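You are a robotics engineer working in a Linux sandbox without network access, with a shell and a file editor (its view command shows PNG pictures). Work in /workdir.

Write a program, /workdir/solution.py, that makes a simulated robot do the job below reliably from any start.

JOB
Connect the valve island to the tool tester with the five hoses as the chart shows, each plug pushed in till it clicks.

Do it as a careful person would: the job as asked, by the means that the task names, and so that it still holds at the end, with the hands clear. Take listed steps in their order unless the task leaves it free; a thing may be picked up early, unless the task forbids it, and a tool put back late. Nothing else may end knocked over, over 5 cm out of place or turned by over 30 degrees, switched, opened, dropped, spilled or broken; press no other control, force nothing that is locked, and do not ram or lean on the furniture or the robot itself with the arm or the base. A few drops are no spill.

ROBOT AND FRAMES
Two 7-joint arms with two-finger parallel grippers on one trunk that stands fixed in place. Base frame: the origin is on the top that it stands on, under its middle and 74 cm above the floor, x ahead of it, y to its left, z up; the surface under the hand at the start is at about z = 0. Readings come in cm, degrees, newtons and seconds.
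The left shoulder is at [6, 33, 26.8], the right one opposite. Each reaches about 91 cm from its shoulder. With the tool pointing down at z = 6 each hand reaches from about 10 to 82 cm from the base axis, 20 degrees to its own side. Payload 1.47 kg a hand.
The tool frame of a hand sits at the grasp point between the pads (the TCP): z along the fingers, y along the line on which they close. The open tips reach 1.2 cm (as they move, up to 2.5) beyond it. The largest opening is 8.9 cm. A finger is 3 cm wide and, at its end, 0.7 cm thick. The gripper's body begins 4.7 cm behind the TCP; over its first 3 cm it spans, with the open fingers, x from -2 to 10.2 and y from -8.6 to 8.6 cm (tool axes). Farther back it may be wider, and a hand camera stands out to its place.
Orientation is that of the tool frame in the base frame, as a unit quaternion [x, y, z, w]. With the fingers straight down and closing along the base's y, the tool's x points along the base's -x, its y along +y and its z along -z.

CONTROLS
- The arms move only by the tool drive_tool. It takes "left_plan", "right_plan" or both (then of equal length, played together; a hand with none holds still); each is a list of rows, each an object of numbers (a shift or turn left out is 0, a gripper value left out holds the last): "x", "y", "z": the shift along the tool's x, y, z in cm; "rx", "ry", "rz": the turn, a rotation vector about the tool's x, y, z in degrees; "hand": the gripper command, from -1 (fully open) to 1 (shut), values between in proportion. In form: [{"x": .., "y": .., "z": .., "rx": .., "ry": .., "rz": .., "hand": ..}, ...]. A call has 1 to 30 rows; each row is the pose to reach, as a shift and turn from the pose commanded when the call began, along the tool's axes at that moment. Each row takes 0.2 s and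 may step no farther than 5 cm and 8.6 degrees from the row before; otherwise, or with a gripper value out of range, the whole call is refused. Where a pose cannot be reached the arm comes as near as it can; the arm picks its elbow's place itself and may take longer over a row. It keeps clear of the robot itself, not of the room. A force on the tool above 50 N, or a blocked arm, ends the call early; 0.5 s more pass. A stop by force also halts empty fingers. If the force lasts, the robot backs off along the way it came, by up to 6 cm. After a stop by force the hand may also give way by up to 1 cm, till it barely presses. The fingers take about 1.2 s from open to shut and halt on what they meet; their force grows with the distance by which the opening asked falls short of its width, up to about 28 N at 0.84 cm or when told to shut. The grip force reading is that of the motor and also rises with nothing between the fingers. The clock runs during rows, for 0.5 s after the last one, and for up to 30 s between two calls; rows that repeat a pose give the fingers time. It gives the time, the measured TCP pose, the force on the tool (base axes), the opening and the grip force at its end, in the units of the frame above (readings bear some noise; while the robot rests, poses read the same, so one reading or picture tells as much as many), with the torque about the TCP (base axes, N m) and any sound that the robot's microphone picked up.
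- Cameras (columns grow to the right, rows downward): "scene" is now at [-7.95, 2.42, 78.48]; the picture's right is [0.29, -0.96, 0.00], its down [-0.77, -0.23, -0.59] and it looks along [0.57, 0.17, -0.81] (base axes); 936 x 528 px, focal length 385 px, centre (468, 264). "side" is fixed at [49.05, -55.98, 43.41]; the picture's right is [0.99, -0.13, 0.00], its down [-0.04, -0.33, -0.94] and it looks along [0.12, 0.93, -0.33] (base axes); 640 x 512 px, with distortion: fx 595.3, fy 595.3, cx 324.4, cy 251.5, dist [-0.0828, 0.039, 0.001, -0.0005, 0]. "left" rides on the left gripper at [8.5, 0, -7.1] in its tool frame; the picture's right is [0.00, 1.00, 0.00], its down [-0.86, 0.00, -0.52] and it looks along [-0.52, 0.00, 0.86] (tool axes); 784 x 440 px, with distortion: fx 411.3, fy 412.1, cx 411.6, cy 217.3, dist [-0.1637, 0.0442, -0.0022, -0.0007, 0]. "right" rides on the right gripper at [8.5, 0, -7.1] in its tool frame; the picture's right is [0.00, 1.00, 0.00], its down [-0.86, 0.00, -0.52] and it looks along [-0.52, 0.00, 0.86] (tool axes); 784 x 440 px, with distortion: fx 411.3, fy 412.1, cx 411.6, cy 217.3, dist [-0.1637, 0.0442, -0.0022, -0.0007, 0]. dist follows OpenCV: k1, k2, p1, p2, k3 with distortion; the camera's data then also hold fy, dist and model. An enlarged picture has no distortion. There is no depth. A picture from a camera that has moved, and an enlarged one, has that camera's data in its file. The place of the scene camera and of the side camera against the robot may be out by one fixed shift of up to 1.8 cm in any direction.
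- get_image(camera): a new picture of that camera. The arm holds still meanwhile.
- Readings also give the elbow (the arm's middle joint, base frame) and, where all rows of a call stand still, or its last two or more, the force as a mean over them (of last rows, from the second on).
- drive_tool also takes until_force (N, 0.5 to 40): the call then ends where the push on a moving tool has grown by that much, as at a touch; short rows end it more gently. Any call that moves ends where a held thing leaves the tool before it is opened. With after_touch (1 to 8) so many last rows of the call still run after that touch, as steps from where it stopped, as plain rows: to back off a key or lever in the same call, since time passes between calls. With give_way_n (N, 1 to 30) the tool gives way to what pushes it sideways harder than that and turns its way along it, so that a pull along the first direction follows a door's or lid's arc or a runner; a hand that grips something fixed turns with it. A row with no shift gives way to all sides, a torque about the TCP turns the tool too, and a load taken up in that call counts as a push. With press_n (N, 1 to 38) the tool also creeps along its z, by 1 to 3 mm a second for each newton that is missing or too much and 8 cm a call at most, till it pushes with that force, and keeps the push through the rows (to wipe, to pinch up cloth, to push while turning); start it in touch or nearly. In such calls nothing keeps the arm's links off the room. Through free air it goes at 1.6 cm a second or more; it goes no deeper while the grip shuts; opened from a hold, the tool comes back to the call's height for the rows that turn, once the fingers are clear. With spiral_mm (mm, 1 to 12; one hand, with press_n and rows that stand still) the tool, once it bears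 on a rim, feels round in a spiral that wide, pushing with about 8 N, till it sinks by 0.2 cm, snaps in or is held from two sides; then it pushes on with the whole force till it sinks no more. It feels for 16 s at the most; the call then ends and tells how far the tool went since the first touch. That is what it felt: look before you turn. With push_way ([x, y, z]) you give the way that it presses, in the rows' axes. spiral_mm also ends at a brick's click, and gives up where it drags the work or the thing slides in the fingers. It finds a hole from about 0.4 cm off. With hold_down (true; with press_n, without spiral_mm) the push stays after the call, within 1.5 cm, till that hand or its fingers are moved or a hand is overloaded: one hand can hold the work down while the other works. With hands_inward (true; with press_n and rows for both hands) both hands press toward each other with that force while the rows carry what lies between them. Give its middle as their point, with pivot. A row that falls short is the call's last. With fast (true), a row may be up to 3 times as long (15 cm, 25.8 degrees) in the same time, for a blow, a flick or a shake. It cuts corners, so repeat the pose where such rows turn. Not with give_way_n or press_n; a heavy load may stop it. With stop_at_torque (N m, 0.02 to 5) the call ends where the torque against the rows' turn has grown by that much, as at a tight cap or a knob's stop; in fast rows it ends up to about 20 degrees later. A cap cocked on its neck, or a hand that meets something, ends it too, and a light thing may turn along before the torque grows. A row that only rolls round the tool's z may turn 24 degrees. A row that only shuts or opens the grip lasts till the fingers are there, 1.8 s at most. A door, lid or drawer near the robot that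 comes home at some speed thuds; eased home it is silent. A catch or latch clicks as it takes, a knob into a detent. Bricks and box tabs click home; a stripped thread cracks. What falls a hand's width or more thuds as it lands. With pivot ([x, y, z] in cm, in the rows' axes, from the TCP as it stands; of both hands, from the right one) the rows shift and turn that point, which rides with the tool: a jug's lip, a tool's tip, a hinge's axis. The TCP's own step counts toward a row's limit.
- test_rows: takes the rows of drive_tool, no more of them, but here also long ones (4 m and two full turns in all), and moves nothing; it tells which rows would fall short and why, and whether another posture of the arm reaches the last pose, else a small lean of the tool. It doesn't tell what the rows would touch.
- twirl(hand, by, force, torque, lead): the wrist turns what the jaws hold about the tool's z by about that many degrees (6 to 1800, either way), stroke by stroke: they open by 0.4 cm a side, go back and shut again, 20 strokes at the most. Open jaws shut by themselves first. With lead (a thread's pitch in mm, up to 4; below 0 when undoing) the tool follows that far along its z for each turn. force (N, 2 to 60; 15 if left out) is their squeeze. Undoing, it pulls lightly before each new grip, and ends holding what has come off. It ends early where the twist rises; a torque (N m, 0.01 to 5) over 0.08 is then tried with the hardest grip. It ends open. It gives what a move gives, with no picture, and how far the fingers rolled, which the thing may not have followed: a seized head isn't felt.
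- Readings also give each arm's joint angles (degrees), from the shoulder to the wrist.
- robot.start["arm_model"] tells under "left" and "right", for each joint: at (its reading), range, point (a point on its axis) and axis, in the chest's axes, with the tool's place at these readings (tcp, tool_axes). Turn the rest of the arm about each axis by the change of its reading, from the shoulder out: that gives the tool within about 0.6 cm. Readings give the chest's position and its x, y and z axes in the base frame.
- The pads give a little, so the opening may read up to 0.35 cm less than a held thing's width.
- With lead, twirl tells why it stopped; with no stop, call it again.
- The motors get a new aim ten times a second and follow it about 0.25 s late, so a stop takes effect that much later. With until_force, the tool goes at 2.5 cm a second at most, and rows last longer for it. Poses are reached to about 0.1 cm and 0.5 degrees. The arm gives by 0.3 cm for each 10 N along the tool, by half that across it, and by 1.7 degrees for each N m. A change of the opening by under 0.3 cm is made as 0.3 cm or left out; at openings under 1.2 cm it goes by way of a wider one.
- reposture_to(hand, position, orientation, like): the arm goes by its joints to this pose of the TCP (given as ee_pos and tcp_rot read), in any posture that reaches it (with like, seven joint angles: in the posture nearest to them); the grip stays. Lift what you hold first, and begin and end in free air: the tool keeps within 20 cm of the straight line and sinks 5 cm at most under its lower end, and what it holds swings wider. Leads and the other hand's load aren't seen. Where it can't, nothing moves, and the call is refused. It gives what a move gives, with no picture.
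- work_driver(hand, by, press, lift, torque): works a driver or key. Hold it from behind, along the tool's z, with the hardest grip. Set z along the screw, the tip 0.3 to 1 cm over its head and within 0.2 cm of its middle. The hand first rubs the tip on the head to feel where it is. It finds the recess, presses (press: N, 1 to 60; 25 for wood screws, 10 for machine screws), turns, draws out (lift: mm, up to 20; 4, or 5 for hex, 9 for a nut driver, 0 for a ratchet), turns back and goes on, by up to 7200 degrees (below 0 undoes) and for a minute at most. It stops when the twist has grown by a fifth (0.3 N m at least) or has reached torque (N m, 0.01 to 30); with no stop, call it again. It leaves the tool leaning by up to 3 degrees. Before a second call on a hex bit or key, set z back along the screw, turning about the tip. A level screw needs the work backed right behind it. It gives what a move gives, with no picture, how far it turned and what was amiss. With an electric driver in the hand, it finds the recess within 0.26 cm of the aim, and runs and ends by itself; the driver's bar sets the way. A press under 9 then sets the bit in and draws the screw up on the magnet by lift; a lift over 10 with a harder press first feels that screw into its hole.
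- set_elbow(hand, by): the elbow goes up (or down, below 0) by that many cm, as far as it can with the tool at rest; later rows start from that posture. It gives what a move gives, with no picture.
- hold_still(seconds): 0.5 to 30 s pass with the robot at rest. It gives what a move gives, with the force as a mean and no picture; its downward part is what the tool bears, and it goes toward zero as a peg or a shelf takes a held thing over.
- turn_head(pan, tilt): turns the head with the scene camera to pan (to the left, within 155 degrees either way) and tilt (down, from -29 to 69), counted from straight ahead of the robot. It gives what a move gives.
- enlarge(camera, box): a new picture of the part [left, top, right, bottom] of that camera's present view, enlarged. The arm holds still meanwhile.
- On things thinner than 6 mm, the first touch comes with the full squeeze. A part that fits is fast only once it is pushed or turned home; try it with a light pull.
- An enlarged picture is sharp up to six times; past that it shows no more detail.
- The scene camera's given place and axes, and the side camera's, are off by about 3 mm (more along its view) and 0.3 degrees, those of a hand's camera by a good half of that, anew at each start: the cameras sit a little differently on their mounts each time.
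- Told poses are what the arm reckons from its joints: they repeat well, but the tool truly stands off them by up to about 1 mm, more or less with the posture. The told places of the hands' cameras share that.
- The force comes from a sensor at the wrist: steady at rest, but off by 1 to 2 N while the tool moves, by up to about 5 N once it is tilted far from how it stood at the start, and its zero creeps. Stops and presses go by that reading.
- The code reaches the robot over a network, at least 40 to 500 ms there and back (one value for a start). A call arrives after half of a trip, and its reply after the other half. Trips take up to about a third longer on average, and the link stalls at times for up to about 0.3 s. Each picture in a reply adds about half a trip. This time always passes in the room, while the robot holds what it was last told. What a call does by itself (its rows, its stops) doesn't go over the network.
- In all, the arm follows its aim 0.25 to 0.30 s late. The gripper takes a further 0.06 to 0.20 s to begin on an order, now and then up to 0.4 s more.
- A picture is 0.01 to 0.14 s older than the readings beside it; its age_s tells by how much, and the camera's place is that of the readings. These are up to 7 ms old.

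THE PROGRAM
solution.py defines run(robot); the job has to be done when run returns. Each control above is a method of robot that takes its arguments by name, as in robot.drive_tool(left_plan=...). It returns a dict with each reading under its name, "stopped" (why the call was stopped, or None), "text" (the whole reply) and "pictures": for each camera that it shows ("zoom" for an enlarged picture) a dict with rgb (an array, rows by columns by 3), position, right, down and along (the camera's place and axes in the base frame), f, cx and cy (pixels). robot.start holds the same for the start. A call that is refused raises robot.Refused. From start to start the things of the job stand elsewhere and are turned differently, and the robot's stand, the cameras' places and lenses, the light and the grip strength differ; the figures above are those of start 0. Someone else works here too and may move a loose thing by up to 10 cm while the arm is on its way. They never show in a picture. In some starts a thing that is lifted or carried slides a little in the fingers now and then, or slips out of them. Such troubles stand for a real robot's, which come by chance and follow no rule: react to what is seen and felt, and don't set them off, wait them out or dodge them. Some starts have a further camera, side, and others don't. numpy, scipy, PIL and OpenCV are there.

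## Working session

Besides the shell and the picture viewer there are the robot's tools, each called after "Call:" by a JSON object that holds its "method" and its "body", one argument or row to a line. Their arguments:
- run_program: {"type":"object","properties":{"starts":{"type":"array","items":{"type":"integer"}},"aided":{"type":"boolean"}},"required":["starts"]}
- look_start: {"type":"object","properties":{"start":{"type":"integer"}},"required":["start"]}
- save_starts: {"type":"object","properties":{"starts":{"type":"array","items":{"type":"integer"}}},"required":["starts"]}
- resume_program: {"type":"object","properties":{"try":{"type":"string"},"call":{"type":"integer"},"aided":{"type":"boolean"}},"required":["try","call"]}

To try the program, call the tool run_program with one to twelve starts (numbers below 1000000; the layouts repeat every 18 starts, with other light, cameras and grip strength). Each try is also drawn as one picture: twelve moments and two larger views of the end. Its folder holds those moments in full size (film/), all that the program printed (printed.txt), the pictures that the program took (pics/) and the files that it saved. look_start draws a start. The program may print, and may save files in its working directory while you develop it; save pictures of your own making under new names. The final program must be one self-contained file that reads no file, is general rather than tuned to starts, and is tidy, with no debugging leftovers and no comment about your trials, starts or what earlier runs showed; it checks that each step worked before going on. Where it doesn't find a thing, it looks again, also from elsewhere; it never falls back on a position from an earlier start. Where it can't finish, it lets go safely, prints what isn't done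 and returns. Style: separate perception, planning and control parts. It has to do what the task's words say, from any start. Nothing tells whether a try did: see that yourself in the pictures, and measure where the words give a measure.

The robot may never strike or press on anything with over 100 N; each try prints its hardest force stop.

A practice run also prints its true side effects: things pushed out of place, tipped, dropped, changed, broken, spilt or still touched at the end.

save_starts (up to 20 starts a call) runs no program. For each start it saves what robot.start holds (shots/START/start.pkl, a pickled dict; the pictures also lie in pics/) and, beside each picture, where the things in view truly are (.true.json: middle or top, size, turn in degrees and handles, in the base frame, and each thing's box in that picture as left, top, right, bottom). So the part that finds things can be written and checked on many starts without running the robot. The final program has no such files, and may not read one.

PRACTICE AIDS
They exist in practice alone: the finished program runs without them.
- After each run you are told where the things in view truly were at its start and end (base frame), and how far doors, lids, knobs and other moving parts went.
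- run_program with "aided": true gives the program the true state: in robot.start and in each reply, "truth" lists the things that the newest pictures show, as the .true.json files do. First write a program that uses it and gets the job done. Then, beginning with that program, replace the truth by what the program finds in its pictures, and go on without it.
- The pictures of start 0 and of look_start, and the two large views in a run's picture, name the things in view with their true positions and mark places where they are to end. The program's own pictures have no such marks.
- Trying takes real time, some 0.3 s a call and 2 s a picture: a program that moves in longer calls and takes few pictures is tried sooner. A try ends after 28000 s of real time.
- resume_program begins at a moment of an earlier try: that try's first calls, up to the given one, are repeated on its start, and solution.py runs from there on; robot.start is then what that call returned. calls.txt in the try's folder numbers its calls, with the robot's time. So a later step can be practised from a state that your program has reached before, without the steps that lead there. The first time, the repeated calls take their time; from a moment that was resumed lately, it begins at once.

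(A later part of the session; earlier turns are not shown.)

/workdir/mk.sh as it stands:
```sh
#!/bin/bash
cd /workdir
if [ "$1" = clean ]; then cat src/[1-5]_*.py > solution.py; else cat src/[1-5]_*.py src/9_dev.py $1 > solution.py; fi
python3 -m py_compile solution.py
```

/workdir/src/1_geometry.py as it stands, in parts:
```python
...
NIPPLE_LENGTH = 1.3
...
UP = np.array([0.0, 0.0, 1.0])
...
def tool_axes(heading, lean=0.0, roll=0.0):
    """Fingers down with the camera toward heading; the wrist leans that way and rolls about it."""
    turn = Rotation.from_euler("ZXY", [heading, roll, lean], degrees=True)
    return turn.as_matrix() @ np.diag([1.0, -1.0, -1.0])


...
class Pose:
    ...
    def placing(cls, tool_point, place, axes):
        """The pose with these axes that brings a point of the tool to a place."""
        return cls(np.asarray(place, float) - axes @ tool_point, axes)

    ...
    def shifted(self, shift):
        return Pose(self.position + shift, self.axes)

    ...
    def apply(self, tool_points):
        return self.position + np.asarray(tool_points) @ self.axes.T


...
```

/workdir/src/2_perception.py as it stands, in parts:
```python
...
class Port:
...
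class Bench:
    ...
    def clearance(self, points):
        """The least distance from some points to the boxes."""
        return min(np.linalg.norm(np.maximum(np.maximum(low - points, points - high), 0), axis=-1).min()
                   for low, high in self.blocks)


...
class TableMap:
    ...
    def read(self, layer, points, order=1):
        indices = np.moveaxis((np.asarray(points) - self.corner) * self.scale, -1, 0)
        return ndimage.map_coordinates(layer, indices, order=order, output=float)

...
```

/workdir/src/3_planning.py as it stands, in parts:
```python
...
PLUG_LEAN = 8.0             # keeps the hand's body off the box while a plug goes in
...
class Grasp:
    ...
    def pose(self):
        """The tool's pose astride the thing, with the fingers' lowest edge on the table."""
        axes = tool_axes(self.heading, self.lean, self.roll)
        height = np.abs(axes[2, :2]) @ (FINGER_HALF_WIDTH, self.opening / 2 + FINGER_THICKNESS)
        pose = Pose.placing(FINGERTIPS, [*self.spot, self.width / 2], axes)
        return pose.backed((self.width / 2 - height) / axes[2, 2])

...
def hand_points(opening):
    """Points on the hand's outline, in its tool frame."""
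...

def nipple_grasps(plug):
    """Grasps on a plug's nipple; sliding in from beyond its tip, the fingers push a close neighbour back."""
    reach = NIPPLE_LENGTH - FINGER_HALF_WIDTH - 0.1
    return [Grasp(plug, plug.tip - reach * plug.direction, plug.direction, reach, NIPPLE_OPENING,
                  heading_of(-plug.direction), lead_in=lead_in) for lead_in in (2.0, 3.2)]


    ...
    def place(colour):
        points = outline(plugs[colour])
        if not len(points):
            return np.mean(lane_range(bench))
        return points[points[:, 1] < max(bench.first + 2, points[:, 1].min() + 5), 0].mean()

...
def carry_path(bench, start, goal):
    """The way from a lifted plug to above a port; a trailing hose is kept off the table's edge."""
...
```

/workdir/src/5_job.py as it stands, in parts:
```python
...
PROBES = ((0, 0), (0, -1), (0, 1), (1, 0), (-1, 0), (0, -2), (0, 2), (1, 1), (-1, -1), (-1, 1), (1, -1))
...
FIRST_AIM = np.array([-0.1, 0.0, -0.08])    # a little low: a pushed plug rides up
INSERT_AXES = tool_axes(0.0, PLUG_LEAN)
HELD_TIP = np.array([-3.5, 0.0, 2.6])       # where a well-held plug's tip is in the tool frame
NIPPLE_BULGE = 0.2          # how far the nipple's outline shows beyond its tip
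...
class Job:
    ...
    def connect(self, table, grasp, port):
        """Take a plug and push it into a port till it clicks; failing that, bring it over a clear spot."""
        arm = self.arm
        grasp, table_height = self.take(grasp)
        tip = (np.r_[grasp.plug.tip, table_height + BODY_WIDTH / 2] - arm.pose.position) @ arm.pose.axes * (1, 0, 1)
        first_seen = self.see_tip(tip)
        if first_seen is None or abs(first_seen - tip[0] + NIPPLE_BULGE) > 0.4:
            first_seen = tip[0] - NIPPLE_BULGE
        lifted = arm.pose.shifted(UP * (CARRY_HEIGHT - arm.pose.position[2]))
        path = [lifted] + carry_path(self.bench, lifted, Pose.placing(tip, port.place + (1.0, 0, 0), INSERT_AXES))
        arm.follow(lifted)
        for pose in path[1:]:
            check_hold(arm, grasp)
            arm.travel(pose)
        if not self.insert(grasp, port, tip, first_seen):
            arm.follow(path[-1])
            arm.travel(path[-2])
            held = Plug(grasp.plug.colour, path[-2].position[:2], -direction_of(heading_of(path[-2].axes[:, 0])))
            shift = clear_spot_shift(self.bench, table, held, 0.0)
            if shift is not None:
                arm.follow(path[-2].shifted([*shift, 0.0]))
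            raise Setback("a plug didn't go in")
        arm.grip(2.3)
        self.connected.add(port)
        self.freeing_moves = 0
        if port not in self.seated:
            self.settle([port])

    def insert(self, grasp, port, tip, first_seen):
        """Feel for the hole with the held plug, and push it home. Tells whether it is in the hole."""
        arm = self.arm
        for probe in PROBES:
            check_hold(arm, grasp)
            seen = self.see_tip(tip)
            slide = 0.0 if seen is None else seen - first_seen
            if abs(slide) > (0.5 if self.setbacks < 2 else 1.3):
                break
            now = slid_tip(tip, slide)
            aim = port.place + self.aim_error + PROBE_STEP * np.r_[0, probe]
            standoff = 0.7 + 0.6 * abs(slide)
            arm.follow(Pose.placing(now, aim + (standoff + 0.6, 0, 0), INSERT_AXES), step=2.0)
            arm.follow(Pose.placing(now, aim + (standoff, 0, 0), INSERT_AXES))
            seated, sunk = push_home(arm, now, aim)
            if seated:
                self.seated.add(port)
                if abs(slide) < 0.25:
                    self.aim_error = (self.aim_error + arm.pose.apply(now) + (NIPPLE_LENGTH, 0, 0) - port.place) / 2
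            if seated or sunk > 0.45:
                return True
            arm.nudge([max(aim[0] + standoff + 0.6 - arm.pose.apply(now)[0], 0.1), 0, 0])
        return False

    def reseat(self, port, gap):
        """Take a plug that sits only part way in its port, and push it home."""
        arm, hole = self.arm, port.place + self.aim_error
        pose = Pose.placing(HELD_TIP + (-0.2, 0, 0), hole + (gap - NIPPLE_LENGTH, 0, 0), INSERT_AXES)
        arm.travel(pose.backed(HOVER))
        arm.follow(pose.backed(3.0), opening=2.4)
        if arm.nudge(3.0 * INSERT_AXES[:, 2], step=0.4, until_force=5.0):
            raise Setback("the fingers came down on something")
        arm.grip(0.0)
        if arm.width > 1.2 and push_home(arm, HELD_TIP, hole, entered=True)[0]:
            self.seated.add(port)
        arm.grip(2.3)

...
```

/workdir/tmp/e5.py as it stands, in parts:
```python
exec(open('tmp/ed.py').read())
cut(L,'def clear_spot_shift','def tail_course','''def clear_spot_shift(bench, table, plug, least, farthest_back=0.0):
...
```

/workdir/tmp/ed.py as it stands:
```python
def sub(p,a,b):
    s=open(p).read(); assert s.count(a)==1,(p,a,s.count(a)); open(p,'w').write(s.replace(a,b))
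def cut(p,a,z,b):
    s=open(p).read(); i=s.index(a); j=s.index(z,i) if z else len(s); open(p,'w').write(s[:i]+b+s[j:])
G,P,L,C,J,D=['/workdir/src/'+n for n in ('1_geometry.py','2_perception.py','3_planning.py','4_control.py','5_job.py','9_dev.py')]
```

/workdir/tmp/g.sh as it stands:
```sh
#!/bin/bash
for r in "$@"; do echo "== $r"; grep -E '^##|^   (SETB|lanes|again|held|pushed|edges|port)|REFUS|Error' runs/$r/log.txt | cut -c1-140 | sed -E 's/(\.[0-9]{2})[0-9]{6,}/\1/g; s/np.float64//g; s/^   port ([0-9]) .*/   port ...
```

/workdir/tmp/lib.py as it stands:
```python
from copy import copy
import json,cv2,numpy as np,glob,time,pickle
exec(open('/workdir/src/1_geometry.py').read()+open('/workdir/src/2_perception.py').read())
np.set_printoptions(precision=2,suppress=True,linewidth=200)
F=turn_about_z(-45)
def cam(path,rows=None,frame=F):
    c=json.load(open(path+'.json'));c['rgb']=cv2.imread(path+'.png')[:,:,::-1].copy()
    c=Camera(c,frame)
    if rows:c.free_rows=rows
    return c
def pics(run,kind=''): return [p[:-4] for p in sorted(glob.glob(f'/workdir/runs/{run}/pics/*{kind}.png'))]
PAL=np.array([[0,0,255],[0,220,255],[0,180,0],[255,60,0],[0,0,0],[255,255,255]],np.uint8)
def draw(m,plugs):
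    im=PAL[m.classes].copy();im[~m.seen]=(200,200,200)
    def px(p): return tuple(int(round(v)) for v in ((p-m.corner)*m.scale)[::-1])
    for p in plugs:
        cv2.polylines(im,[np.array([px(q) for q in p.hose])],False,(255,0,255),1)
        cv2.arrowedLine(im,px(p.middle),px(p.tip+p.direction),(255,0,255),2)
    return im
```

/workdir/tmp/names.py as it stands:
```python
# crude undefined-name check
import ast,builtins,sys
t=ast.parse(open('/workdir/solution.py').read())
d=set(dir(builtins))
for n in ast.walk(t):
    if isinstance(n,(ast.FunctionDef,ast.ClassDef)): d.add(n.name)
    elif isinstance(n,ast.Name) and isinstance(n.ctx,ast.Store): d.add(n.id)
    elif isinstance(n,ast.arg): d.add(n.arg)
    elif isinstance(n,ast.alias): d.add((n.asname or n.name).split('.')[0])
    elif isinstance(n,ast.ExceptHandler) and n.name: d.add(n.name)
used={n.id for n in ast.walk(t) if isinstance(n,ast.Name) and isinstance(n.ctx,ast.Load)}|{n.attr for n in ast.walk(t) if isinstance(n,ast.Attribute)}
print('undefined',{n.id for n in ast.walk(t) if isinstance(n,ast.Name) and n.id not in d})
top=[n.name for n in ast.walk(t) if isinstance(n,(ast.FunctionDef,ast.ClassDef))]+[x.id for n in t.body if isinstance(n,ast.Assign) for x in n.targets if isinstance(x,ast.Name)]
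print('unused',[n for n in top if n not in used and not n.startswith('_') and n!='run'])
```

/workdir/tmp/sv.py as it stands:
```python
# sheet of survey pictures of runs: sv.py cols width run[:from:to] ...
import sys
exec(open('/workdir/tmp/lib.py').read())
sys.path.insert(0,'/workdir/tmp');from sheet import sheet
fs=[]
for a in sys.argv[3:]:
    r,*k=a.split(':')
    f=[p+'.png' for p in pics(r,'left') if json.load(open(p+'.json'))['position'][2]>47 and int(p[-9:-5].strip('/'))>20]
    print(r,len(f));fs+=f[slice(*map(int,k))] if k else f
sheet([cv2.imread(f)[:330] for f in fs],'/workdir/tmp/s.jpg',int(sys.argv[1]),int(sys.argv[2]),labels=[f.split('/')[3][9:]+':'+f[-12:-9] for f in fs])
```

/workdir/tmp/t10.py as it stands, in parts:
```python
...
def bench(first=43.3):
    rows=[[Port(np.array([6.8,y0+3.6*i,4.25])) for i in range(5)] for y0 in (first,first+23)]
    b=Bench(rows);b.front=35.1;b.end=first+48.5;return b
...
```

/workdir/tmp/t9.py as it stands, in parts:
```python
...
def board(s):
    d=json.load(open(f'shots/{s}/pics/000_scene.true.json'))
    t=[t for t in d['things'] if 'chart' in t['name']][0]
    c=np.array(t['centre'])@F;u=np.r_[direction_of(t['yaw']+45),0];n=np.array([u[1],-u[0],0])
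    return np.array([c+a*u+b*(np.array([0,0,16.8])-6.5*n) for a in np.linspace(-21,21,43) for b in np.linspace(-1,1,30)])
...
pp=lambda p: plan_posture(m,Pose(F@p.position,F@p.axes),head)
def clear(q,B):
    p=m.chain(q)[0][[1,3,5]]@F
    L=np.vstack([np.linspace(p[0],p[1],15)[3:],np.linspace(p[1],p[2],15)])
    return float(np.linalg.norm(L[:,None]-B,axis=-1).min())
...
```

```bash
cd /workdir && python3 - <<'E'
exec(open('tmp/ed.py').read())
sub(J,"INSERT_AXES = tool_axes(0.0, PLUG_LEAN)\n","")
sub(L,'''def nipple_grasps(plug):''','''def inserting_axes(port):
    """The tool's axes at a port. Far along the bench the wrist rolls back, to keep the upper arm off the chart."""
    return tool_axes(0.0, PLUG_LEAN, np.interp(port.place[1], (72.0, 80.0), (0.0, 17.0)))


def nipple_grasps(plug):''')
sub(J,"""        path = [lifted] + carry_path(self.bench, lifted, Pose.placing(tip, port.place + (1.0, 0, 0), INSERT_AXES))
""","""        goal = Pose.placing(tip, port.place + (1.0, 0, 0), inserting_axes(port))
        path = [lifted] + carry_path(self.bench, lifted, goal)
""")
sub(J,"""        arm = self.arm
        for probe in PROBES:""","""        arm, axes = self.arm, inserting_axes(port)
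        for probe in PROBES:""")
sub(J,"(standoff + 0.6, 0, 0), INSERT_AXES)","(standoff + 0.6, 0, 0), axes)")
sub(J,"(standoff, 0, 0), INSERT_AXES)","(standoff, 0, 0), axes)")
sub(J,"(gap - NIPPLE_LENGTH, 0, 0), INSERT_AXES)","(gap - NIPPLE_LENGTH, 0, 0), inserting_axes(port))")
sub(J,"3.0 * INSERT_AXES[:, 2]","3.0 * pose.axes[:, 2]")
E
./mk.sh; python3 tmp/names.py; cat > tmp/t18.py <<'E'
exec(open("/workdir/tmp/t9.py").read().rsplit("if __name__",1)[0])
Bs={s:board(s) for s in (8,7,2,4)};b=bench()
for y in (70,73.5,77.1,80.7,85.7):
  port=Port(np.array([6.8,y,4.2]));tip=np.array([-3.45,0,2.56])
  g=Pose.placing(tip,port.place+(1,0,0),inserting_axes(port));seat=Pose.placing(tip,port.place-(1.3,0,0),g.axes)
  for p in (carry_path(b,Pose(np.array([20,40,10.]),tool_axes(90)),g)[-1],seat,seat.shifted(8*UP)):
    q=pp(p);print(y,p.position,q.round(0),np.array([clear(q,B) for B in Bs.values()]).round(1),round(b.clearance(p.apply(hand_points(2.3))),2))
E
python3 tmp/t18.py
```

```text
undefined set()
unused []
70 [14.57 70.   10.  ] [ 53.  64. -81. 100.  57.  78. -85.] [ 6.2 10.3  8.9  8. ] 5.74
70 [ 9.27 70.    6.25] [ 54.  66. -80. 109.  61.  73. -92.] [ 6.3 10.4  9.   8.1] 0.44
70 [ 9.27 70.   14.25] [ 56.  61. -88. 106.  54.  80. -91.] [ 6.4 10.5  9.1  8.1] 1.13
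73.5 [14.57 73.39 10.  ] [ 49.  65. -79.  96.  57.  75. -84.] [5.8 9.9 8.5 7.5] 5.74
73.5 [ 9.27 73.39  6.25] [ 50.  66. -78. 105.  61.  69. -92.] [ 5.9 10.   8.6  7.7] 0.44
73.5 [ 9.27 73.39 14.25] [ 52.  61. -86. 102.  55.  77. -90.] [ 6.  10.   8.7  7.7] 1.1
77.1 [14.57 76.71 10.  ] [ 49.  66. -78.  96.  57.  66. -83.] [5.7 9.8 8.5 7.5] 5.74
77.1 [ 9.27 76.71  6.22] [ 49.  67. -76. 105.  63.  61. -91.] [5.8 9.9 8.5 7.6] 0.44
77.1 [ 9.27 76.71 14.22] [ 51.  62. -84. 103.  56.  68. -90.] [ 5.9 10.   8.7  7.7] 1.05
80.7 [14.57 80.1  10.  ] [ 46.  67. -76.  95.  58.  59. -83.] [5.5 9.6 8.3 7.3] 5.74
80.7 [ 9.27 80.1   6.17] [ 46.  69. -75. 103.  64.  54. -91.] [5.5 9.7 8.3 7.4] 0.44
80.7 [ 9.27 80.1  14.17] [ 49.  63. -82. 102.  57.  61. -89.] [5.7 9.8 8.5 7.5] 1.04
85.7 [14.57 85.1  10.  ] [ 36.  69. -73.  83.  56.  61. -81.] [4.4 8.3 7.2 6.2] 5.81
85.7 [ 9.27 85.1   6.17] [ 36.  71. -72.  92.  62.  55. -90.] [4.5 8.5 7.3 6.3] 0.62
85.7 [ 9.27 85.1  14.17] [ 38.  65. -78.  90.  56.  62. -89.] [4.6 8.5 7.4 6.4] 1.62
```

Call:
{"method": "run_program", "body": {
  "starts": [44,36,37,39,40,41,42,45]
}}

```text
start 44: the program ran to its end; ended at 850 s after 762 calls; force stops 0; side effects: none; picture: runs/026_start44/film.png
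truly, at the start (base frame, cm): blue hose middle [58.4, 29.3, 0.4]; blue hose plug middle [42.3, 13.0, 0.7], turned -45.0 degrees; blue hose plug middle [74.6, 45.4, 0.7], turned -45.0 degrees; green hose middle [50.7, 36.8, 0.4]; green hose plug middle [33.8, 21.4, 0.7], turned 131.0 degrees; green hose plug middle [67.7, 52.0, 0.7], turned 132.0 degrees; red hose middle [52.9, 23.6, 0.6]; red hose plug middle [42.0, 3.7, 0.7], turned 141.0 degrees; red hose plug middle [57.8, 45.5, 0.8], turned 154.0 degrees; yellow hose middle [53.2, 29.9, 0.4]; yellow hose plug middle [37.6, 13.2, 0.7], turned -43.0 degrees; yellow hose plug middle [68.9, 46.4, 0.7], turned -44.0 degrees; black hose middle [65.8, 23.3, 0.4]; black hose plug middle [50.4, 6.4, 0.7], turned 136.0 degrees; black hose plug middle [80.6, 40.7, 0.7], turned 142.0 degrees; air line chart middle [30.7, 46.8, 16.8], turned 47.0 degrees
truly, at the end (base frame, cm): blue hose middle [53.2, 27.6, 2.8]; blue hose plug middle [36.2, 25.1, 4.2], turned -122.0 degrees; blue hose plug middle [55.0, 43.9, 4.2], turned -133.0 degrees; green hose middle [53.1, 25.8, 3.4]; green hose plug middle [38.7, 27.6, 4.1], turned 51.0 degrees; green hose plug middle [52.4, 41.3, 4.2], turned 57.0 degrees; red hose middle [57.7, 31.8, 3.3]; red hose plug middle [41.3, 30.1, 4.1], turned 163.0 degrees; red hose plug middle [60.1, 48.9, 4.1], turned 52.0 degrees; yellow hose middle [60.2, 34.4, 3.3]; yellow hose plug middle [43.9, 32.7, 4.1], turned -148.0 degrees; yellow hose plug middle [62.6, 51.5, 4.1], turned 48.0 degrees; black hose middle [59.2, 31.7, 2.3]; black hose plug middle [46.4, 35.2, 4.1], turned 61.0 degrees; black hose plug middle [57.5, 46.4, 4.1], turned 53.0 degrees; air line chart middle [30.7, 46.8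, 16.8], turned 47.0 degrees
All five hoses are connected as the chart shows.

start 36: the program ran to its end; ended at 858 s after 604 calls; force stops 0; side effects: none; picture: runs/026_start36/film.png
truly, at the start (base frame, cm): blue hose middle [48.4, 36.0, 0.4]; blue hose plug middle [32.3, 19.8, 0.7], turned 134.0 degrees; blue hose plug middle [65.0, 51.7, 0.7], turned 130.0 degrees; green hose middle [46.1, 23.0, 0.4]; green hose plug middle [33.9, 3.7, 0.7], turned 148.0 degrees; green hose plug middle [60.5, 40.8, 0.7], turned 135.0 degrees; red hose middle [64.4, 19.7, 0.4]; red hose plug middle [47.7, 4.1, 0.7], turned 133.0 degrees; red hose plug middle [81.3, 35.1, 0.7], turned 133.0 degrees; yellow hose middle [55.3, 23.1, 0.5]; yellow hose plug middle [42.5, 4.1, 0.7], turned 143.0 degrees; yellow hose plug middle [66.7, 42.8, 0.7], turned 151.0 degrees; black hose middle [60.4, 28.0, 0.4]; black hose plug middle [41.9, 14.6, 0.7], turned -55.0 degrees; black hose plug middle [77.8, 42.6, 0.7], turned -47.0 degrees; air line chart middle [30.6, 54.4, 16.8], turned 62.0 degrees
truly, at the end (base frame, cm): blue hose middle [52.6, 26.8, 3.4]; blue hose plug middle [36.2, 25.0, 4.1], turned 58.0 degrees; blue hose plug middle [55.0, 43.9, 4.2], turned 64.0 degrees; green hose middle [52.9, 25.8, 2.7]; green hose plug middle [38.7, 27.6, 4.1], turned 50.0 degrees; green hose plug middle [52.5, 41.3, 4.1], turned 92.0 degrees; red hose middle [58.2, 32.9, 2.1]; red hose plug middle [41.3, 30.2, 4.2], turned -126.0 degrees; red hose plug middle [60.1, 49.0, 4.2], turned -131.0 degrees; yellow hose middle [60.0, 34.5, 2.5]; yellow hose plug middle [43.8, 32.7, 4.1], turned -147.0 degrees; yellow hose plug middle [62.6, 51.5, 4.2],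 turned 47.0 degrees; black hose middle [59.3, 31.8, 2.5]; black hose plug middle [46.4, 35.2, 4.1], turned 54.0 degrees; black hose plug middle [57.5, 46.4, 4.1], turned 62.0 degrees; air line chart middle [30.6, 54.4, 16.8], turned 62.0 degrees
All five hoses are connected as the chart shows.

start 37: the program ran to its end; ended at 775 s after 625 calls; force stops 0; side effects: none; picture: runs/026_start37/film.png
truly, at the start (base frame, cm): blue hose middle [57.1, 19.2, 0.7]; blue hose plug middle [37.1, 8.2, 0.7], turned -60.0 degrees; blue hose plug middle [78.1, 28.4, 0.7], turned -47.0 degrees; green hose middle [43.7, 27.7, 0.6]; green hose plug middle [29.0, 10.2, 0.7], turned 136.0 degrees; green hose plug middle [57.2, 46.2, 0.8], turned 130.0 degrees; red hose middle [66.7, 23.4, 0.4]; red hose plug middle [51.3, 6.6, 0.7], turned 137.0 degrees; red hose plug middle [82.3, 40.1, 0.7], turned 135.0 degrees; yellow hose middle [52.5, 38.0, 0.4]; yellow hose plug middle [35.3, 22.9, 0.7], turned -49.0 degrees; yellow hose plug middle [68.9, 53.8, 0.7], turned -42.0 degrees; black hose middle [62.2, 28.0, 0.4]; black hose plug middle [50.5, 8.7, 0.7], turned 158.0 degrees; black hose plug middle [77.0, 45.3, 0.7], turned 138.0 degrees; air line chart middle [33.6, 53.9, 16.8], turned 56.0 degrees
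truly, at the end (base frame, cm): blue hose middle [52.5, 26.8, 2.9]; blue hose plug middle [36.2, 25.1, 4.1], turned 56.0 degrees; blue hose plug middle [55.0, 43.8, 4.1], turned 63.0 degrees; green hose middle [53.1, 25.8, 3.0]; green hose plug middle [38.8, 27.6, 4.1], turned 54.0 degrees; green hose plug middle [52.4, 41.3, 4.2], turned 55.0 degrees; red hose middle [58.3, 32.9, 2.3]; red hose plug middle [41.3, 30.2, 4.2], turned -117.0 degrees; red hose plug middle [60.1, 49.0, 4.2], turned -127.0 degrees; yellow hose middle [80.5, 47.7, -3.0]; yellow hose plug middle [62.7, 51.5, 4.1], turned 62.0 degrees; yellow hose plug middle [90.0, 48.7, -21.1], turned 178.0 degrees; black hose middle [59.4, 32.0, 2.6]; black hose plug middle [46.4, 35.2, 4.2], turned 47.0 degrees; black hose plug middle [57.5, 46.4, 4.2], turned -141.0 degrees; air line chart middle [33.6, 53.9, 16.8], turned 56.0 degrees
Not done (the yellow hose's free end can't be reached). Hoses not connected at both ends: yellow.

start 39: the program ran to its end; ended at 738 s after 569 calls; force stops 0; side effects: none; picture: runs/026_start39/film.png
truly, at the start (base frame, cm): blue hose middle [59.3, 29.1, 0.4]; blue hose plug middle [43.2, 12.8, 0.7], turned 135.0 degrees; blue hose plug middle [75.4, 45.2, 0.7], turned 135.0 degrees; green hose middle [52.8, 38.2, 0.5]; green hose plug middle [38.0, 21.0, 0.8], turned 166.0 degrees; green hose plug middle [69.6, 53.5, 0.7], turned 131.0 degrees; red hose middle [59.4, 16.5, 0.4]; red hose plug middle [43.0, 0.5, 0.7], turned 133.0 degrees; red hose plug middle [75.7, 32.5, 0.7], turned 135.0 degrees; yellow hose middle [41.9, 29.0, 0.5]; yellow hose plug middle [24.8, 13.8, 0.7], turned -51.0 degrees; yellow hose plug middle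 [57.3, 45.8, 0.8], turned -15.0 degrees; black hose middle [62.3, 23.5, 0.4]; black hose plug middle [47.2, 6.3, 0.7], turned 140.0 degrees; black hose plug middle [77.6, 40.4, 0.7], turned 139.0 degrees; air line chart middle [35.1, 58.2, 16.8], turned 41.0 degrees
truly, at the end (base frame, cm): blue hose middle [53.3, 27.6, 2.8]; blue hose plug middle [36.2, 25.1, 4.2], turned -133.0 degrees; blue hose plug middle [55.0, 43.9, 4.2], turned 17.0 degrees; green hose middle [55.7, 31.3, 2.0]; green hose plug middle [52.4, 41.3, 4.2], turned 43.0 degrees; green hose plug middle [53.4, 42.5, 0.8], turned 152.0 degrees; red hose middle [58.3, 32.8, 2.3]; red hose plug middle [41.3, 30.1, 4.1], turned -108.0 degrees; red hose plug middle [60.1, 48.9, 4.2], turned -131.0 degrees; yellow hose middle [45.8, 18.6, 0.4]; yellow hose plug middle [31.2, 1.8, 0.7], turned -53.0 degrees; yellow hose plug middle [49.9, 38.9, 0.9], turned 107.0 degrees; black hose middle [59.6, 32.1, 2.6]; black hose plug middle [46.4, 35.2, 4.2], turned 48.0 degrees; black hose plug middle [57.5, 46.4, 4.2], turned -139.0 degrees
Not done (the green hose's free end can't be reached). Hoses not connected at both ends: yellow, green.

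start 40: the program ran to its end; ended at 749 s after 579 calls; force stops 0; side effects: none; picture: runs/026_start40/film.png
truly, at the start (base frame, cm): blue hose middle [56.3, 27.0, 0.4]; blue hose plug middle [40.7, 10.3, 0.7], turned 137.0 degrees; blue hose plug middle [71.9, 43.6, 0.7], turned 137.0 degrees; green hose middle [42.9, 27.4, 0.4]; green hose plug middle [28.4, 9.7, 0.7], turned -40.0 degrees; green hose plug middle [57.6, 44.9, 0.7], turned 140.0 degrees; red hose middle [59.6, 17.9, 0.4]; red hose plug middle [42.9, 2.3, 0.7], turned 133.0 degrees; red hose plug middle [76.4, 33.4, 0.7], turned 133.0 degrees; yellow hose middle [56.0, 34.3, 0.4]; yellow hose plug middle [39.5, 18.6, 0.7], turned -47.0 degrees; yellow hose plug middle [72.7, 49.9, 0.7], turned -47.0 degrees; black hose middle [55.7, 19.3, 0.4]; black hose plug middle [39.0, 3.8, 0.7], turned -47.0 degrees; black hose plug middle [72.7, 34.6, 0.7], turned 132.0 degrees; air line chart middle [30.2, 50.3, 16.8], turned 54.0 degrees
truly, at the end (base frame, cm): blue hose middle [53.3, 27.7, 2.6]; blue hose plug middle [36.2, 25.1, 4.2], turned -133.0 degrees; blue hose plug middle [55.0, 43.9, 4.2], turned -88.0 degrees; green hose middle [53.1, 25.8, 3.0]; green hose plug middle [38.7, 27.6, 4.1], turned 57.0 degrees; green hose plug middle [52.5, 41.3, 4.1], turned 59.0 degrees; red hose middle [58.2, 32.8, 2.1]; red hose plug middle [41.3, 30.1, 4.2], turned -131.0 degrees; red hose plug middle [60.1, 48.9, 4.2], turned -130.0 degrees; yellow hose middle [60.9, 35.2, 3.0]; yellow hose plug middle [43.8, 32.7, 4.2], turned -128.0 degrees; yellow hose plug middle [62.6, 51.5, 4.2], turned -133.0 degrees; black hose middle [60.9, 33.5, 2.1]; black hose plug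 middle [46.3, 35.2, 4.2], turned -133.0 degrees; black hose plug middle [57.5, 46.4, 4.2], turned -108.0 degrees; air line chart middle [30.2, 50.3, 16.8], turned 54.0 degrees
All five hoses are connected as the chart shows.

start 41: the program ran to its end; ended at 847 s after 547 calls; force stops 0; side effects: none; picture: runs/026_start41/film.png
truly, at the start (base frame, cm): blue hose middle [48.3, 28.4, 0.6]; blue hose plug middle [37.9, 8.0, 0.7], turned 151.0 degrees; blue hose plug middle [59.3, 48.5, 0.7], turned 147.0 degrees; green hose middle [52.4, 35.4, 0.4]; green hose plug middle [37.4, 18.4, 0.7], turned 142.0 degrees; green hose plug middle [68.5, 51.5, 0.7], turned 136.0 degrees; red hose middle [62.2, 20.6, 0.4]; red hose plug middle [47.1, 3.4, 0.7], turned 138.0 degrees; red hose plug middle [77.4, 37.6, 0.7], turned 138.0 degrees; yellow hose middle [54.9, 32.7, 0.5]; yellow hose plug middle [38.5, 16.8, 0.8], turned 155.0 degrees; yellow hose plug middle [70.8, 49.1, 0.7], turned 138.0 degrees; black hose middle [60.0, 26.1, 0.4]; black hose plug middle [44.6, 9.2, 0.7], turned -43.0 degrees; black hose plug middle [75.5, 42.8, 0.7], turned 137.0 degrees; air line chart middle [31.2, 54.9, 16.8], turned 63.0 degrees
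truly, at the end (base frame, cm): blue hose middle [52.3, 27.0, 2.4]; blue hose plug middle [36.2, 25.1, 4.2], turned 46.0 degrees; blue hose plug middle [55.0, 43.9, 4.2], turned -139.0 degrees; green hose middle [53.0, 25.8, 2.9]; green hose plug middle [38.7, 27.6, 4.1], turned 56.0 degrees; green hose plug middle [52.4, 41.3, 4.1], turned 58.0 degrees; red hose middle [58.2, 32.9, 2.1]; red hose plug middle [41.3, 30.2, 4.2], turned -127.0 degrees; red hose plug middle [60.1, 49.0, 4.2], turned -132.0 degrees; yellow hose middle [60.0, 34.4, 2.7]; yellow hose plug middle [43.8, 32.7, 4.1], turned 58.0 degrees; yellow hose plug middle [62.6, 51.5, 4.2], turned 54.0 degrees; black hose middle [59.4, 31.8, 2.7]; black hose plug middle [46.4, 35.2, 4.1], turned 56.0 degrees; black hose plug middle [57.5, 46.4, 4.2], turned 50.0 degrees; air line chart middle [31.2, 54.9, 16.8], turned 63.0 degrees
All five hoses are connected as the chart shows.

start 42: the program ran to its end; ended at 680 s after 579 calls; force stops 0; side effects: none; picture: runs/026_start42/film.png
truly, at the start (base frame, cm): blue hose middle [59.8, 29.6, 0.4]; blue hose plug middle [43.7, 13.4, 0.7], turned 135.0 degrees; blue hose plug middle [76.0, 45.7, 0.7], turned 135.0 degrees; green hose middle [51.6, 33.8, 0.4]; green hose plug middle [34.2, 18.9, 0.8], turned 166.0 degrees; green hose plug middle [68.2, 49.5, 0.7], turned 134.0 degrees; red hose middle [61.1, 17.4, 0.4]; red hose plug middle [43.9, 2.4, 0.7], turned 131.0 degrees; red hose plug middle [78.4, 32.4, 0.7], turned 131.0 degrees; yellow hose middle [42.2, 25.9, 0.6]; yellow hose plug middle [28.9, 7.3, 0.7], turned 145.0 degrees; yellow hose plug middle [55.9, 44.2, 0.7], turned 142.0 degrees; black hose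 middle [61.2, 26.4, 0.4]; black hose plug middle [45.2, 10.2, 0.7], turned -46.0 degrees; black hose plug middle [77.5, 42.5, 0.7], turned 135.0 degrees; air line chart middle [32.5, 54.1, 16.8], turned 58.0 degrees
truly, at the end (base frame, cm): blue hose middle [53.3, 27.7, 2.8]; blue hose plug middle [36.2, 25.1, 4.2], turned -134.0 degrees; blue hose plug middle [55.0, 43.9, 4.2], turned -49.0 degrees; green hose middle [53.1, 25.8, 3.2]; green hose plug middle [38.7, 27.6, 4.1], turned 51.0 degrees; green hose plug middle [52.4, 41.3, 4.1], turned 67.0 degrees; red hose middle [58.3, 32.9, 2.3]; red hose plug middle [41.3, 30.2, 4.2], turned -132.0 degrees; red hose plug middle [60.1, 49.0, 4.2], turned -130.0 degrees; yellow hose middle [60.2, 34.4, 3.2]; yellow hose plug middle [43.8, 32.7, 4.1], turned 176.0 degrees; yellow hose plug middle [62.6, 51.5, 4.1], turned 50.0 degrees; black hose middle [59.3, 31.8, 2.4]; black hose plug middle [46.4, 35.2, 4.1], turned 53.0 degrees; black hose plug middle [57.6, 46.4, 4.1], turned 76.0 degrees; air line chart middle [32.5, 54.1, 16.8], turned 58.0 degrees
All five hoses are connected as the chart shows.

start 45: the program ran to its end; ended at 724 s after 573 calls; force stops 0; side effects: none; picture: runs/026_start45/film.png
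truly, at the start (base frame, cm): blue hose middle [55.1, 19.1, 0.4]; blue hose plug middle [41.5, 0.8, 0.7], turned -40.0 degrees; blue hose plug middle [65.5, 39.0, 0.7], turned -19.0 degrees; green hose middle [51.0, 36.8, 0.4]; green hose plug middle [37.0, 19.1, 0.7], turned 148.0 degrees; green hose plug middle [66.9, 53.0, 0.7], turned 136.0 degrees; red hose middle [57.7, 11.5, 0.4]; red hose plug middle [41.5, -4.7, 0.7], turned 135.0 degrees; red hose plug middle [73.9, 27.5, 0.7], turned 135.0 degrees; yellow hose middle [44.7, 25.6, 0.5]; yellow hose plug middle [33.2, 5.8, 0.7], turned -33.0 degrees; yellow hose plug middle [56.8, 45.0, 0.8], turned -14.0 degrees; black hose middle [59.6, 27.5, 0.5]; black hose plug middle [41.8, 13.2, 0.7], turned 133.0 degrees; black hose plug middle [78.2, 40.6, 0.7], turned 125.0 degrees; air line chart middle [30.8, 53.6, 16.8], turned 58.0 degrees
truly, at the end (base frame, cm): blue hose middle [52.4, 26.8, 2.7]; blue hose plug middle [36.2, 25.1, 4.2], turned 46.0 degrees; blue hose plug middle [55.0, 43.8, 4.1], turned 62.0 degrees; green hose middle [53.1, 25.8, 3.1]; green hose plug middle [38.7, 27.6, 4.1], turned 52.0 degrees; green hose plug middle [52.4, 41.3, 4.1], turned 70.0 degrees; red hose middle [58.2, 32.8, 2.3]; red hose plug middle [41.3, 30.2, 4.2], turned -113.0 degrees; red hose plug middle [60.1, 49.0, 4.2], turned -132.0 degrees; yellow hose middle [60.1, 34.3, 3.3]; yellow hose plug middle [43.8, 32.7, 4.1], turned 146.0 degrees; yellow hose plug middle [62.6, 51.5, 4.2], turned 49.0 degrees; black hose middle [59.3, 31.8, 2.4]; black hose plug middle [46.4, 35.2, 4.1], turned 62.0 degrees; black hose plug middle [57.5, 46.4, 4.1], turned 55.0 degrees; air line chart middle [30.8, 53.6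, 16.8], turned 58.0 degrees
All five hoses are connected as the chart shows.
```

```bash
cd /workdir && cp -r src src_026; tmp/g.sh 026_start37 026_start39 | cut -c1-150 | sed 's/ ht .* pu / pu /' | uniq -c | cut -c5-; python3 tmp/sv.py 3 640 026_start37:0:21
```

```text
  1 == 026_start37
  1  
  1  ## mount [0.07 -0.05 -0.05]
  1     edges ((35.30), (91.88))
  1     lanes {'yellow': 10.4, 'green': 14.8, 'blue': 19.1, 'black': 23.5, 'red': 27.8}
  1  ## take green [13.12 38.3] r13.0 h101 HOIST ag [-0.48 -0.28] dh -0.1
  1  ## take blue [23.05 42.28] r13.1 h84 HOIST ag [-0.35 -0.15] dh 0.2
  1  79 REFUSED reposture_to travel<glide<draw_aside it found no way there; nothing moved
  1  81 REFUSED reposture_to travel<glide<draw_aside it found no way there; nothing moved
  1  ## take black [25.75 51.66] r13.1 h115  ag [-0.26 -0.33] dh 0.4
  1  ## take red [31.05 51.47] r13.1 h103  ag [-0.23 -0.22] dh 0.4
  1  ## take yellow [9.03 40.96] r2.7 h-97 roll-28  ag [-0.14 -0.13] dh 1.0
  1     SETBACK the fingers read 1.16 cm
  1  ## shift [7.74 -2.] 0.0
  1  ## take yellow [12.16 68.89] r20.3 h83 roll11  ag [-0.41 -0.12] dh -0.7
  1  ## take yellow [13.93 49.2] r12.3 h76  ag [-0.4 -0.09] dh 1.0
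  1  ## take yellow [11.56 24.11] r12.2 h91  ag [-0.6 -0.19] dh 1.2
  1  ## take yellow [11.44 24.12] r12.2 h91  ag [-0.58 -0.19] dh 0.5
  1  ## take yellow [11.47 24.14] r12.2 h91 HOIST ag [-0.57 -0.21] dh 1.6
  1  234 REFUSED reposture_to travel<glide<draw_aside it found no way there; nothing moved
  1  236 REFUSED reposture_to travel<glide<draw_aside it found no way there; nothing moved
  1  238 REFUSED reposture_to travel<glide<draw_aside it found no way there; nothing moved
  1  240 REFUSED reposture_to travel<glide<draw_aside it found no way there; nothing moved
  1  242 REFUSED reposture_to travel<glide<draw_aside it found no way there; nothing moved
  1  244 REFUSED reposture_to travel<glide<draw_aside it found no way there; nothing moved
  1 port8 ## take red [30.62 38.57] r3.5 h-89  ag [-0.14 -0.07] dh 0.0 pu True 1.19 [-1.32 -0.04 0.14]
  1 port2 ## take red [29.74 44.64] r3.5 h94  ag [-0.24 -0.27] dh 0.0 pu True 0.92 [-1.4 -0.03 -0.]
  1  ## shift [0. 8.] 0.0
  1  ## take black [20.82 42.17] r-0.3 h-89  ag [-0.2 -0.03] dh 1.0
  1 port7 ## take black [20.92 46.47] r3.5 h-87  ag [-0.15 0.06] dh -1.0 pu True 0.97 [-1.35 -0. 0.01]
  1 port4 ## take black [26.8 39.92] r3.5 h87  ag [-0.33 -0.3] dh 1.0 pu True 1.01 [-1.29 0. -0.03]
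  1 port6 ## take blue [22.54 38.4] r3.5 h-96  ag [-0.09 0.14] dh 0.0 pu True 1.02 [-1.29 -0.02 -0.11]
  1 port0 ## take blue [26.93 36.15] r3.5 h88  ag [-0.32 -0.3] dh 0.0 pu True 1.14 [-1.41 -0.04 -0.1]
  1 port5 ## take green [16.3 40.04] r3.5 h-95  ag [-0.16 0.12] dh 0.0 pu True 1.02 [-1.18 0.03 0.09]
  1 port1 ## take green [24.65 32.88] r3.5 h80  ag [-0.35 -0.17] dh 0.0 pu True 1.13 [-1.38 -0.01 -0.09]
  1     lanes {'yellow': 15.9}
  1     SETBACK no loose plug can be taken
  1     lanes {'yellow': 15.9}
  1     SETBACK no loose plug can be taken
  1     lanes {'yellow': 15.9}
  1     SETBACK no loose plug can be taken
  1     lanes {'yellow': 15.9}
  1     SETBACK no loose plug can be taken
  1     lanes {'yellow': 15.9}
  1     SETBACK no loose plug can be taken
  1     lanes {'yellow': 15.9}
  1     SETBACK no loose plug can be taken
  1     lanes {'yellow': 15.9}
  1     SETBACK no loose plug can be taken
  1     lanes {'yellow': 15.9}
  1 port9 ## take yellow [12.01 15.58] r3.5 h96  ag [-0.4 -0.17] dh 1.0 pu True 1.23 [-1.37 0.09 -0.08]
  1     lanes {'yellow': 15.9}
  1     SETBACK the yellow hose's free end can't be reached
  1     lanes {'yellow': 15.9}
  1     SETBACK the yellow hose's free end can't be reached
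  1     lanes {'yellow': 15.9}
  1     SETBACK the yellow hose's free end can't be reached
  1     lanes {'yellow': 15.9}
  1     SETBACK the yellow hose's free end can't be reached
  1     lanes {'yellow': 15.9}
  1     SETBACK the yellow hose's free end can't be reached
  1     lanes {'yellow': 15.9}
  1     SETBACK the yellow hose's free end can't be reached
  1     lanes {'yellow': 15.9}
  1     SETBACK the yellow hose's free end can't be reached
  1     lanes {'yellow': 15.9}
  1     SETBACK the yellow hose's free end can't be reached
  1     lanes {'yellow': 15.9}
  1     SETBACK the yellow hose's free end can't be reached
  1     lanes {'yellow': 15.9}
  1     SETBACK the yellow hose's free end can't be reached
  1     lanes {'yellow': 15.9}
  1     SETBACK the yellow hose's free end can't be reached
  1     lanes {'yellow': 15.9}
  1     SETBACK the yellow hose's free end can't be reached
  1 
  1 == 026_start39
  1  
  1  ## mount [0.1 0.12 -0.21]
  1     edges ((35.16), (91.63))
  1     lanes {'yellow': 10.5, 'green': 14.8, 'blue': 19.1, 'black': 23.4, 'red': 27.7}
  1  ## take blue [21.26 50.17] r13.0 h100  ag [-0.15 -0.2] dh 0.0
  1  ## take black [26.91 51.49] r16.2 h102  ag [-0.01 -0.2] dh 1.6
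  1  ## take red [30.11 41.19] r13.1 h99  ag [-0.11 -0.19] dh 0.3
  1  ## take green [12.07 42.] r2.7 h-77 roll-16  ag [-0.06 0.04] dh -1.0
  1  ## take yellow [10.33 22.68] r33.1 h71  ag [-0.18 -0.13] dh 0.2
  1  ## take green [14.73 20.73] r34.7 h107  ag [-0.22 -0.24] dh 1.7
  1 port8 ## take red [30.19 38.43] r3.5 h-87  ag [-0.02 0.14] dh -1.0 pu True 1.03 [-1.33 0.03 0.]
  1  ## take black [24.7 11.71] r13.1 h83  ag [-0.1 -0.14] dh 0.1
  1  ## shift [4.33 1.91] 5.80
  1  ## take red [25.25 48.62] r9.1 h90  ag [-0.08 -0.22] dh -0.4
  1 port2 ## take red [30.12 45.22] r3.5 h95  ag [-0.06 -0.24] dh 0.0 pu True 1.03 [-1.5 0.03 -0.05]
  1 port7 ## take black [25.91 38.19] r3.5 h-101  ag [-0.01 0.2] dh -1.0 pu True 0.99 [-1.17 0.01 0.07]
  1 port4 ## take black [27.85 40.03] r3.5 h91  ag [-0.06 -0.2] dh 1.0 pu True 1.11 [-1.52 0.05 -0.09]
  1 port6 ## take blue [21.86 38.53] r3.5 h-89  ag [-0.05 0.25] dh -1.0 pu True 1.17 [-1.17 -0.03 0.09]
  1 port0 ## take blue [27.26 36.77] r3.5 h87  ag [-0.05 -0.16] dh 0.0 pu True 1.00 [-1.3 -0.04 0.01]
  1  ## shift [6. -0.] 0.0
  1  ## take yellow [15.28 45.58] r-0.3 h-81 
  1     SETBACK the yellow hose doesn't lie as it did
  1  ## shift [6. -0.] 0.0
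  1  ## take yellow [15.38 45.45] r-0.3 h-82 
  1     SETBACK the yellow hose doesn't lie as it did
  5     SETBACK no loose plug can be taken
  1  ## shift [1. 3.] 0.0
  1  ## take green [17.87 0.56] r9.1 h86  ag [-0.11 -0.18] dh -0.1
  4     SETBACK no loose plug can be taken
  1  ## shift [7. -0.] 0.0
  1  ## take yellow [15.7 48.12] r-0.3 h-82  ag [-0.07 0.12] dh 0.0
  1     SETBACK the fingers came down on something
  2     SETBACK no loose plug can be taken
  1  ## shift [7. -0.] 0.0
  1  ## take yellow [15.73 48.12] r-0.3 h-82  ag [-0.03 0.08] dh -1.0
  1     SETBACK the fingers came down on something
  1     SETBACK no loose plug can be taken
  1  ## shift [0. 3.] 0.0
  1  ## take green [18.91 2.82] r8.2 h88  ag [-0.14 -0.18] dh 0.2
  7     SETBACK no loose plug can be taken
  1 port5 ## take green [18.87 1.05] r3.5 h90  ag [-0.06 -0.04] dh 0.0 pu True 1.09 [-1.36 -0.02 0.02]
  1     SETBACK the green hose's free end is out of sight
 11     SETBACK the green hose's free end can't be reached
  1 
026_start37 30
```

View /workdir/tmp/s.jpg

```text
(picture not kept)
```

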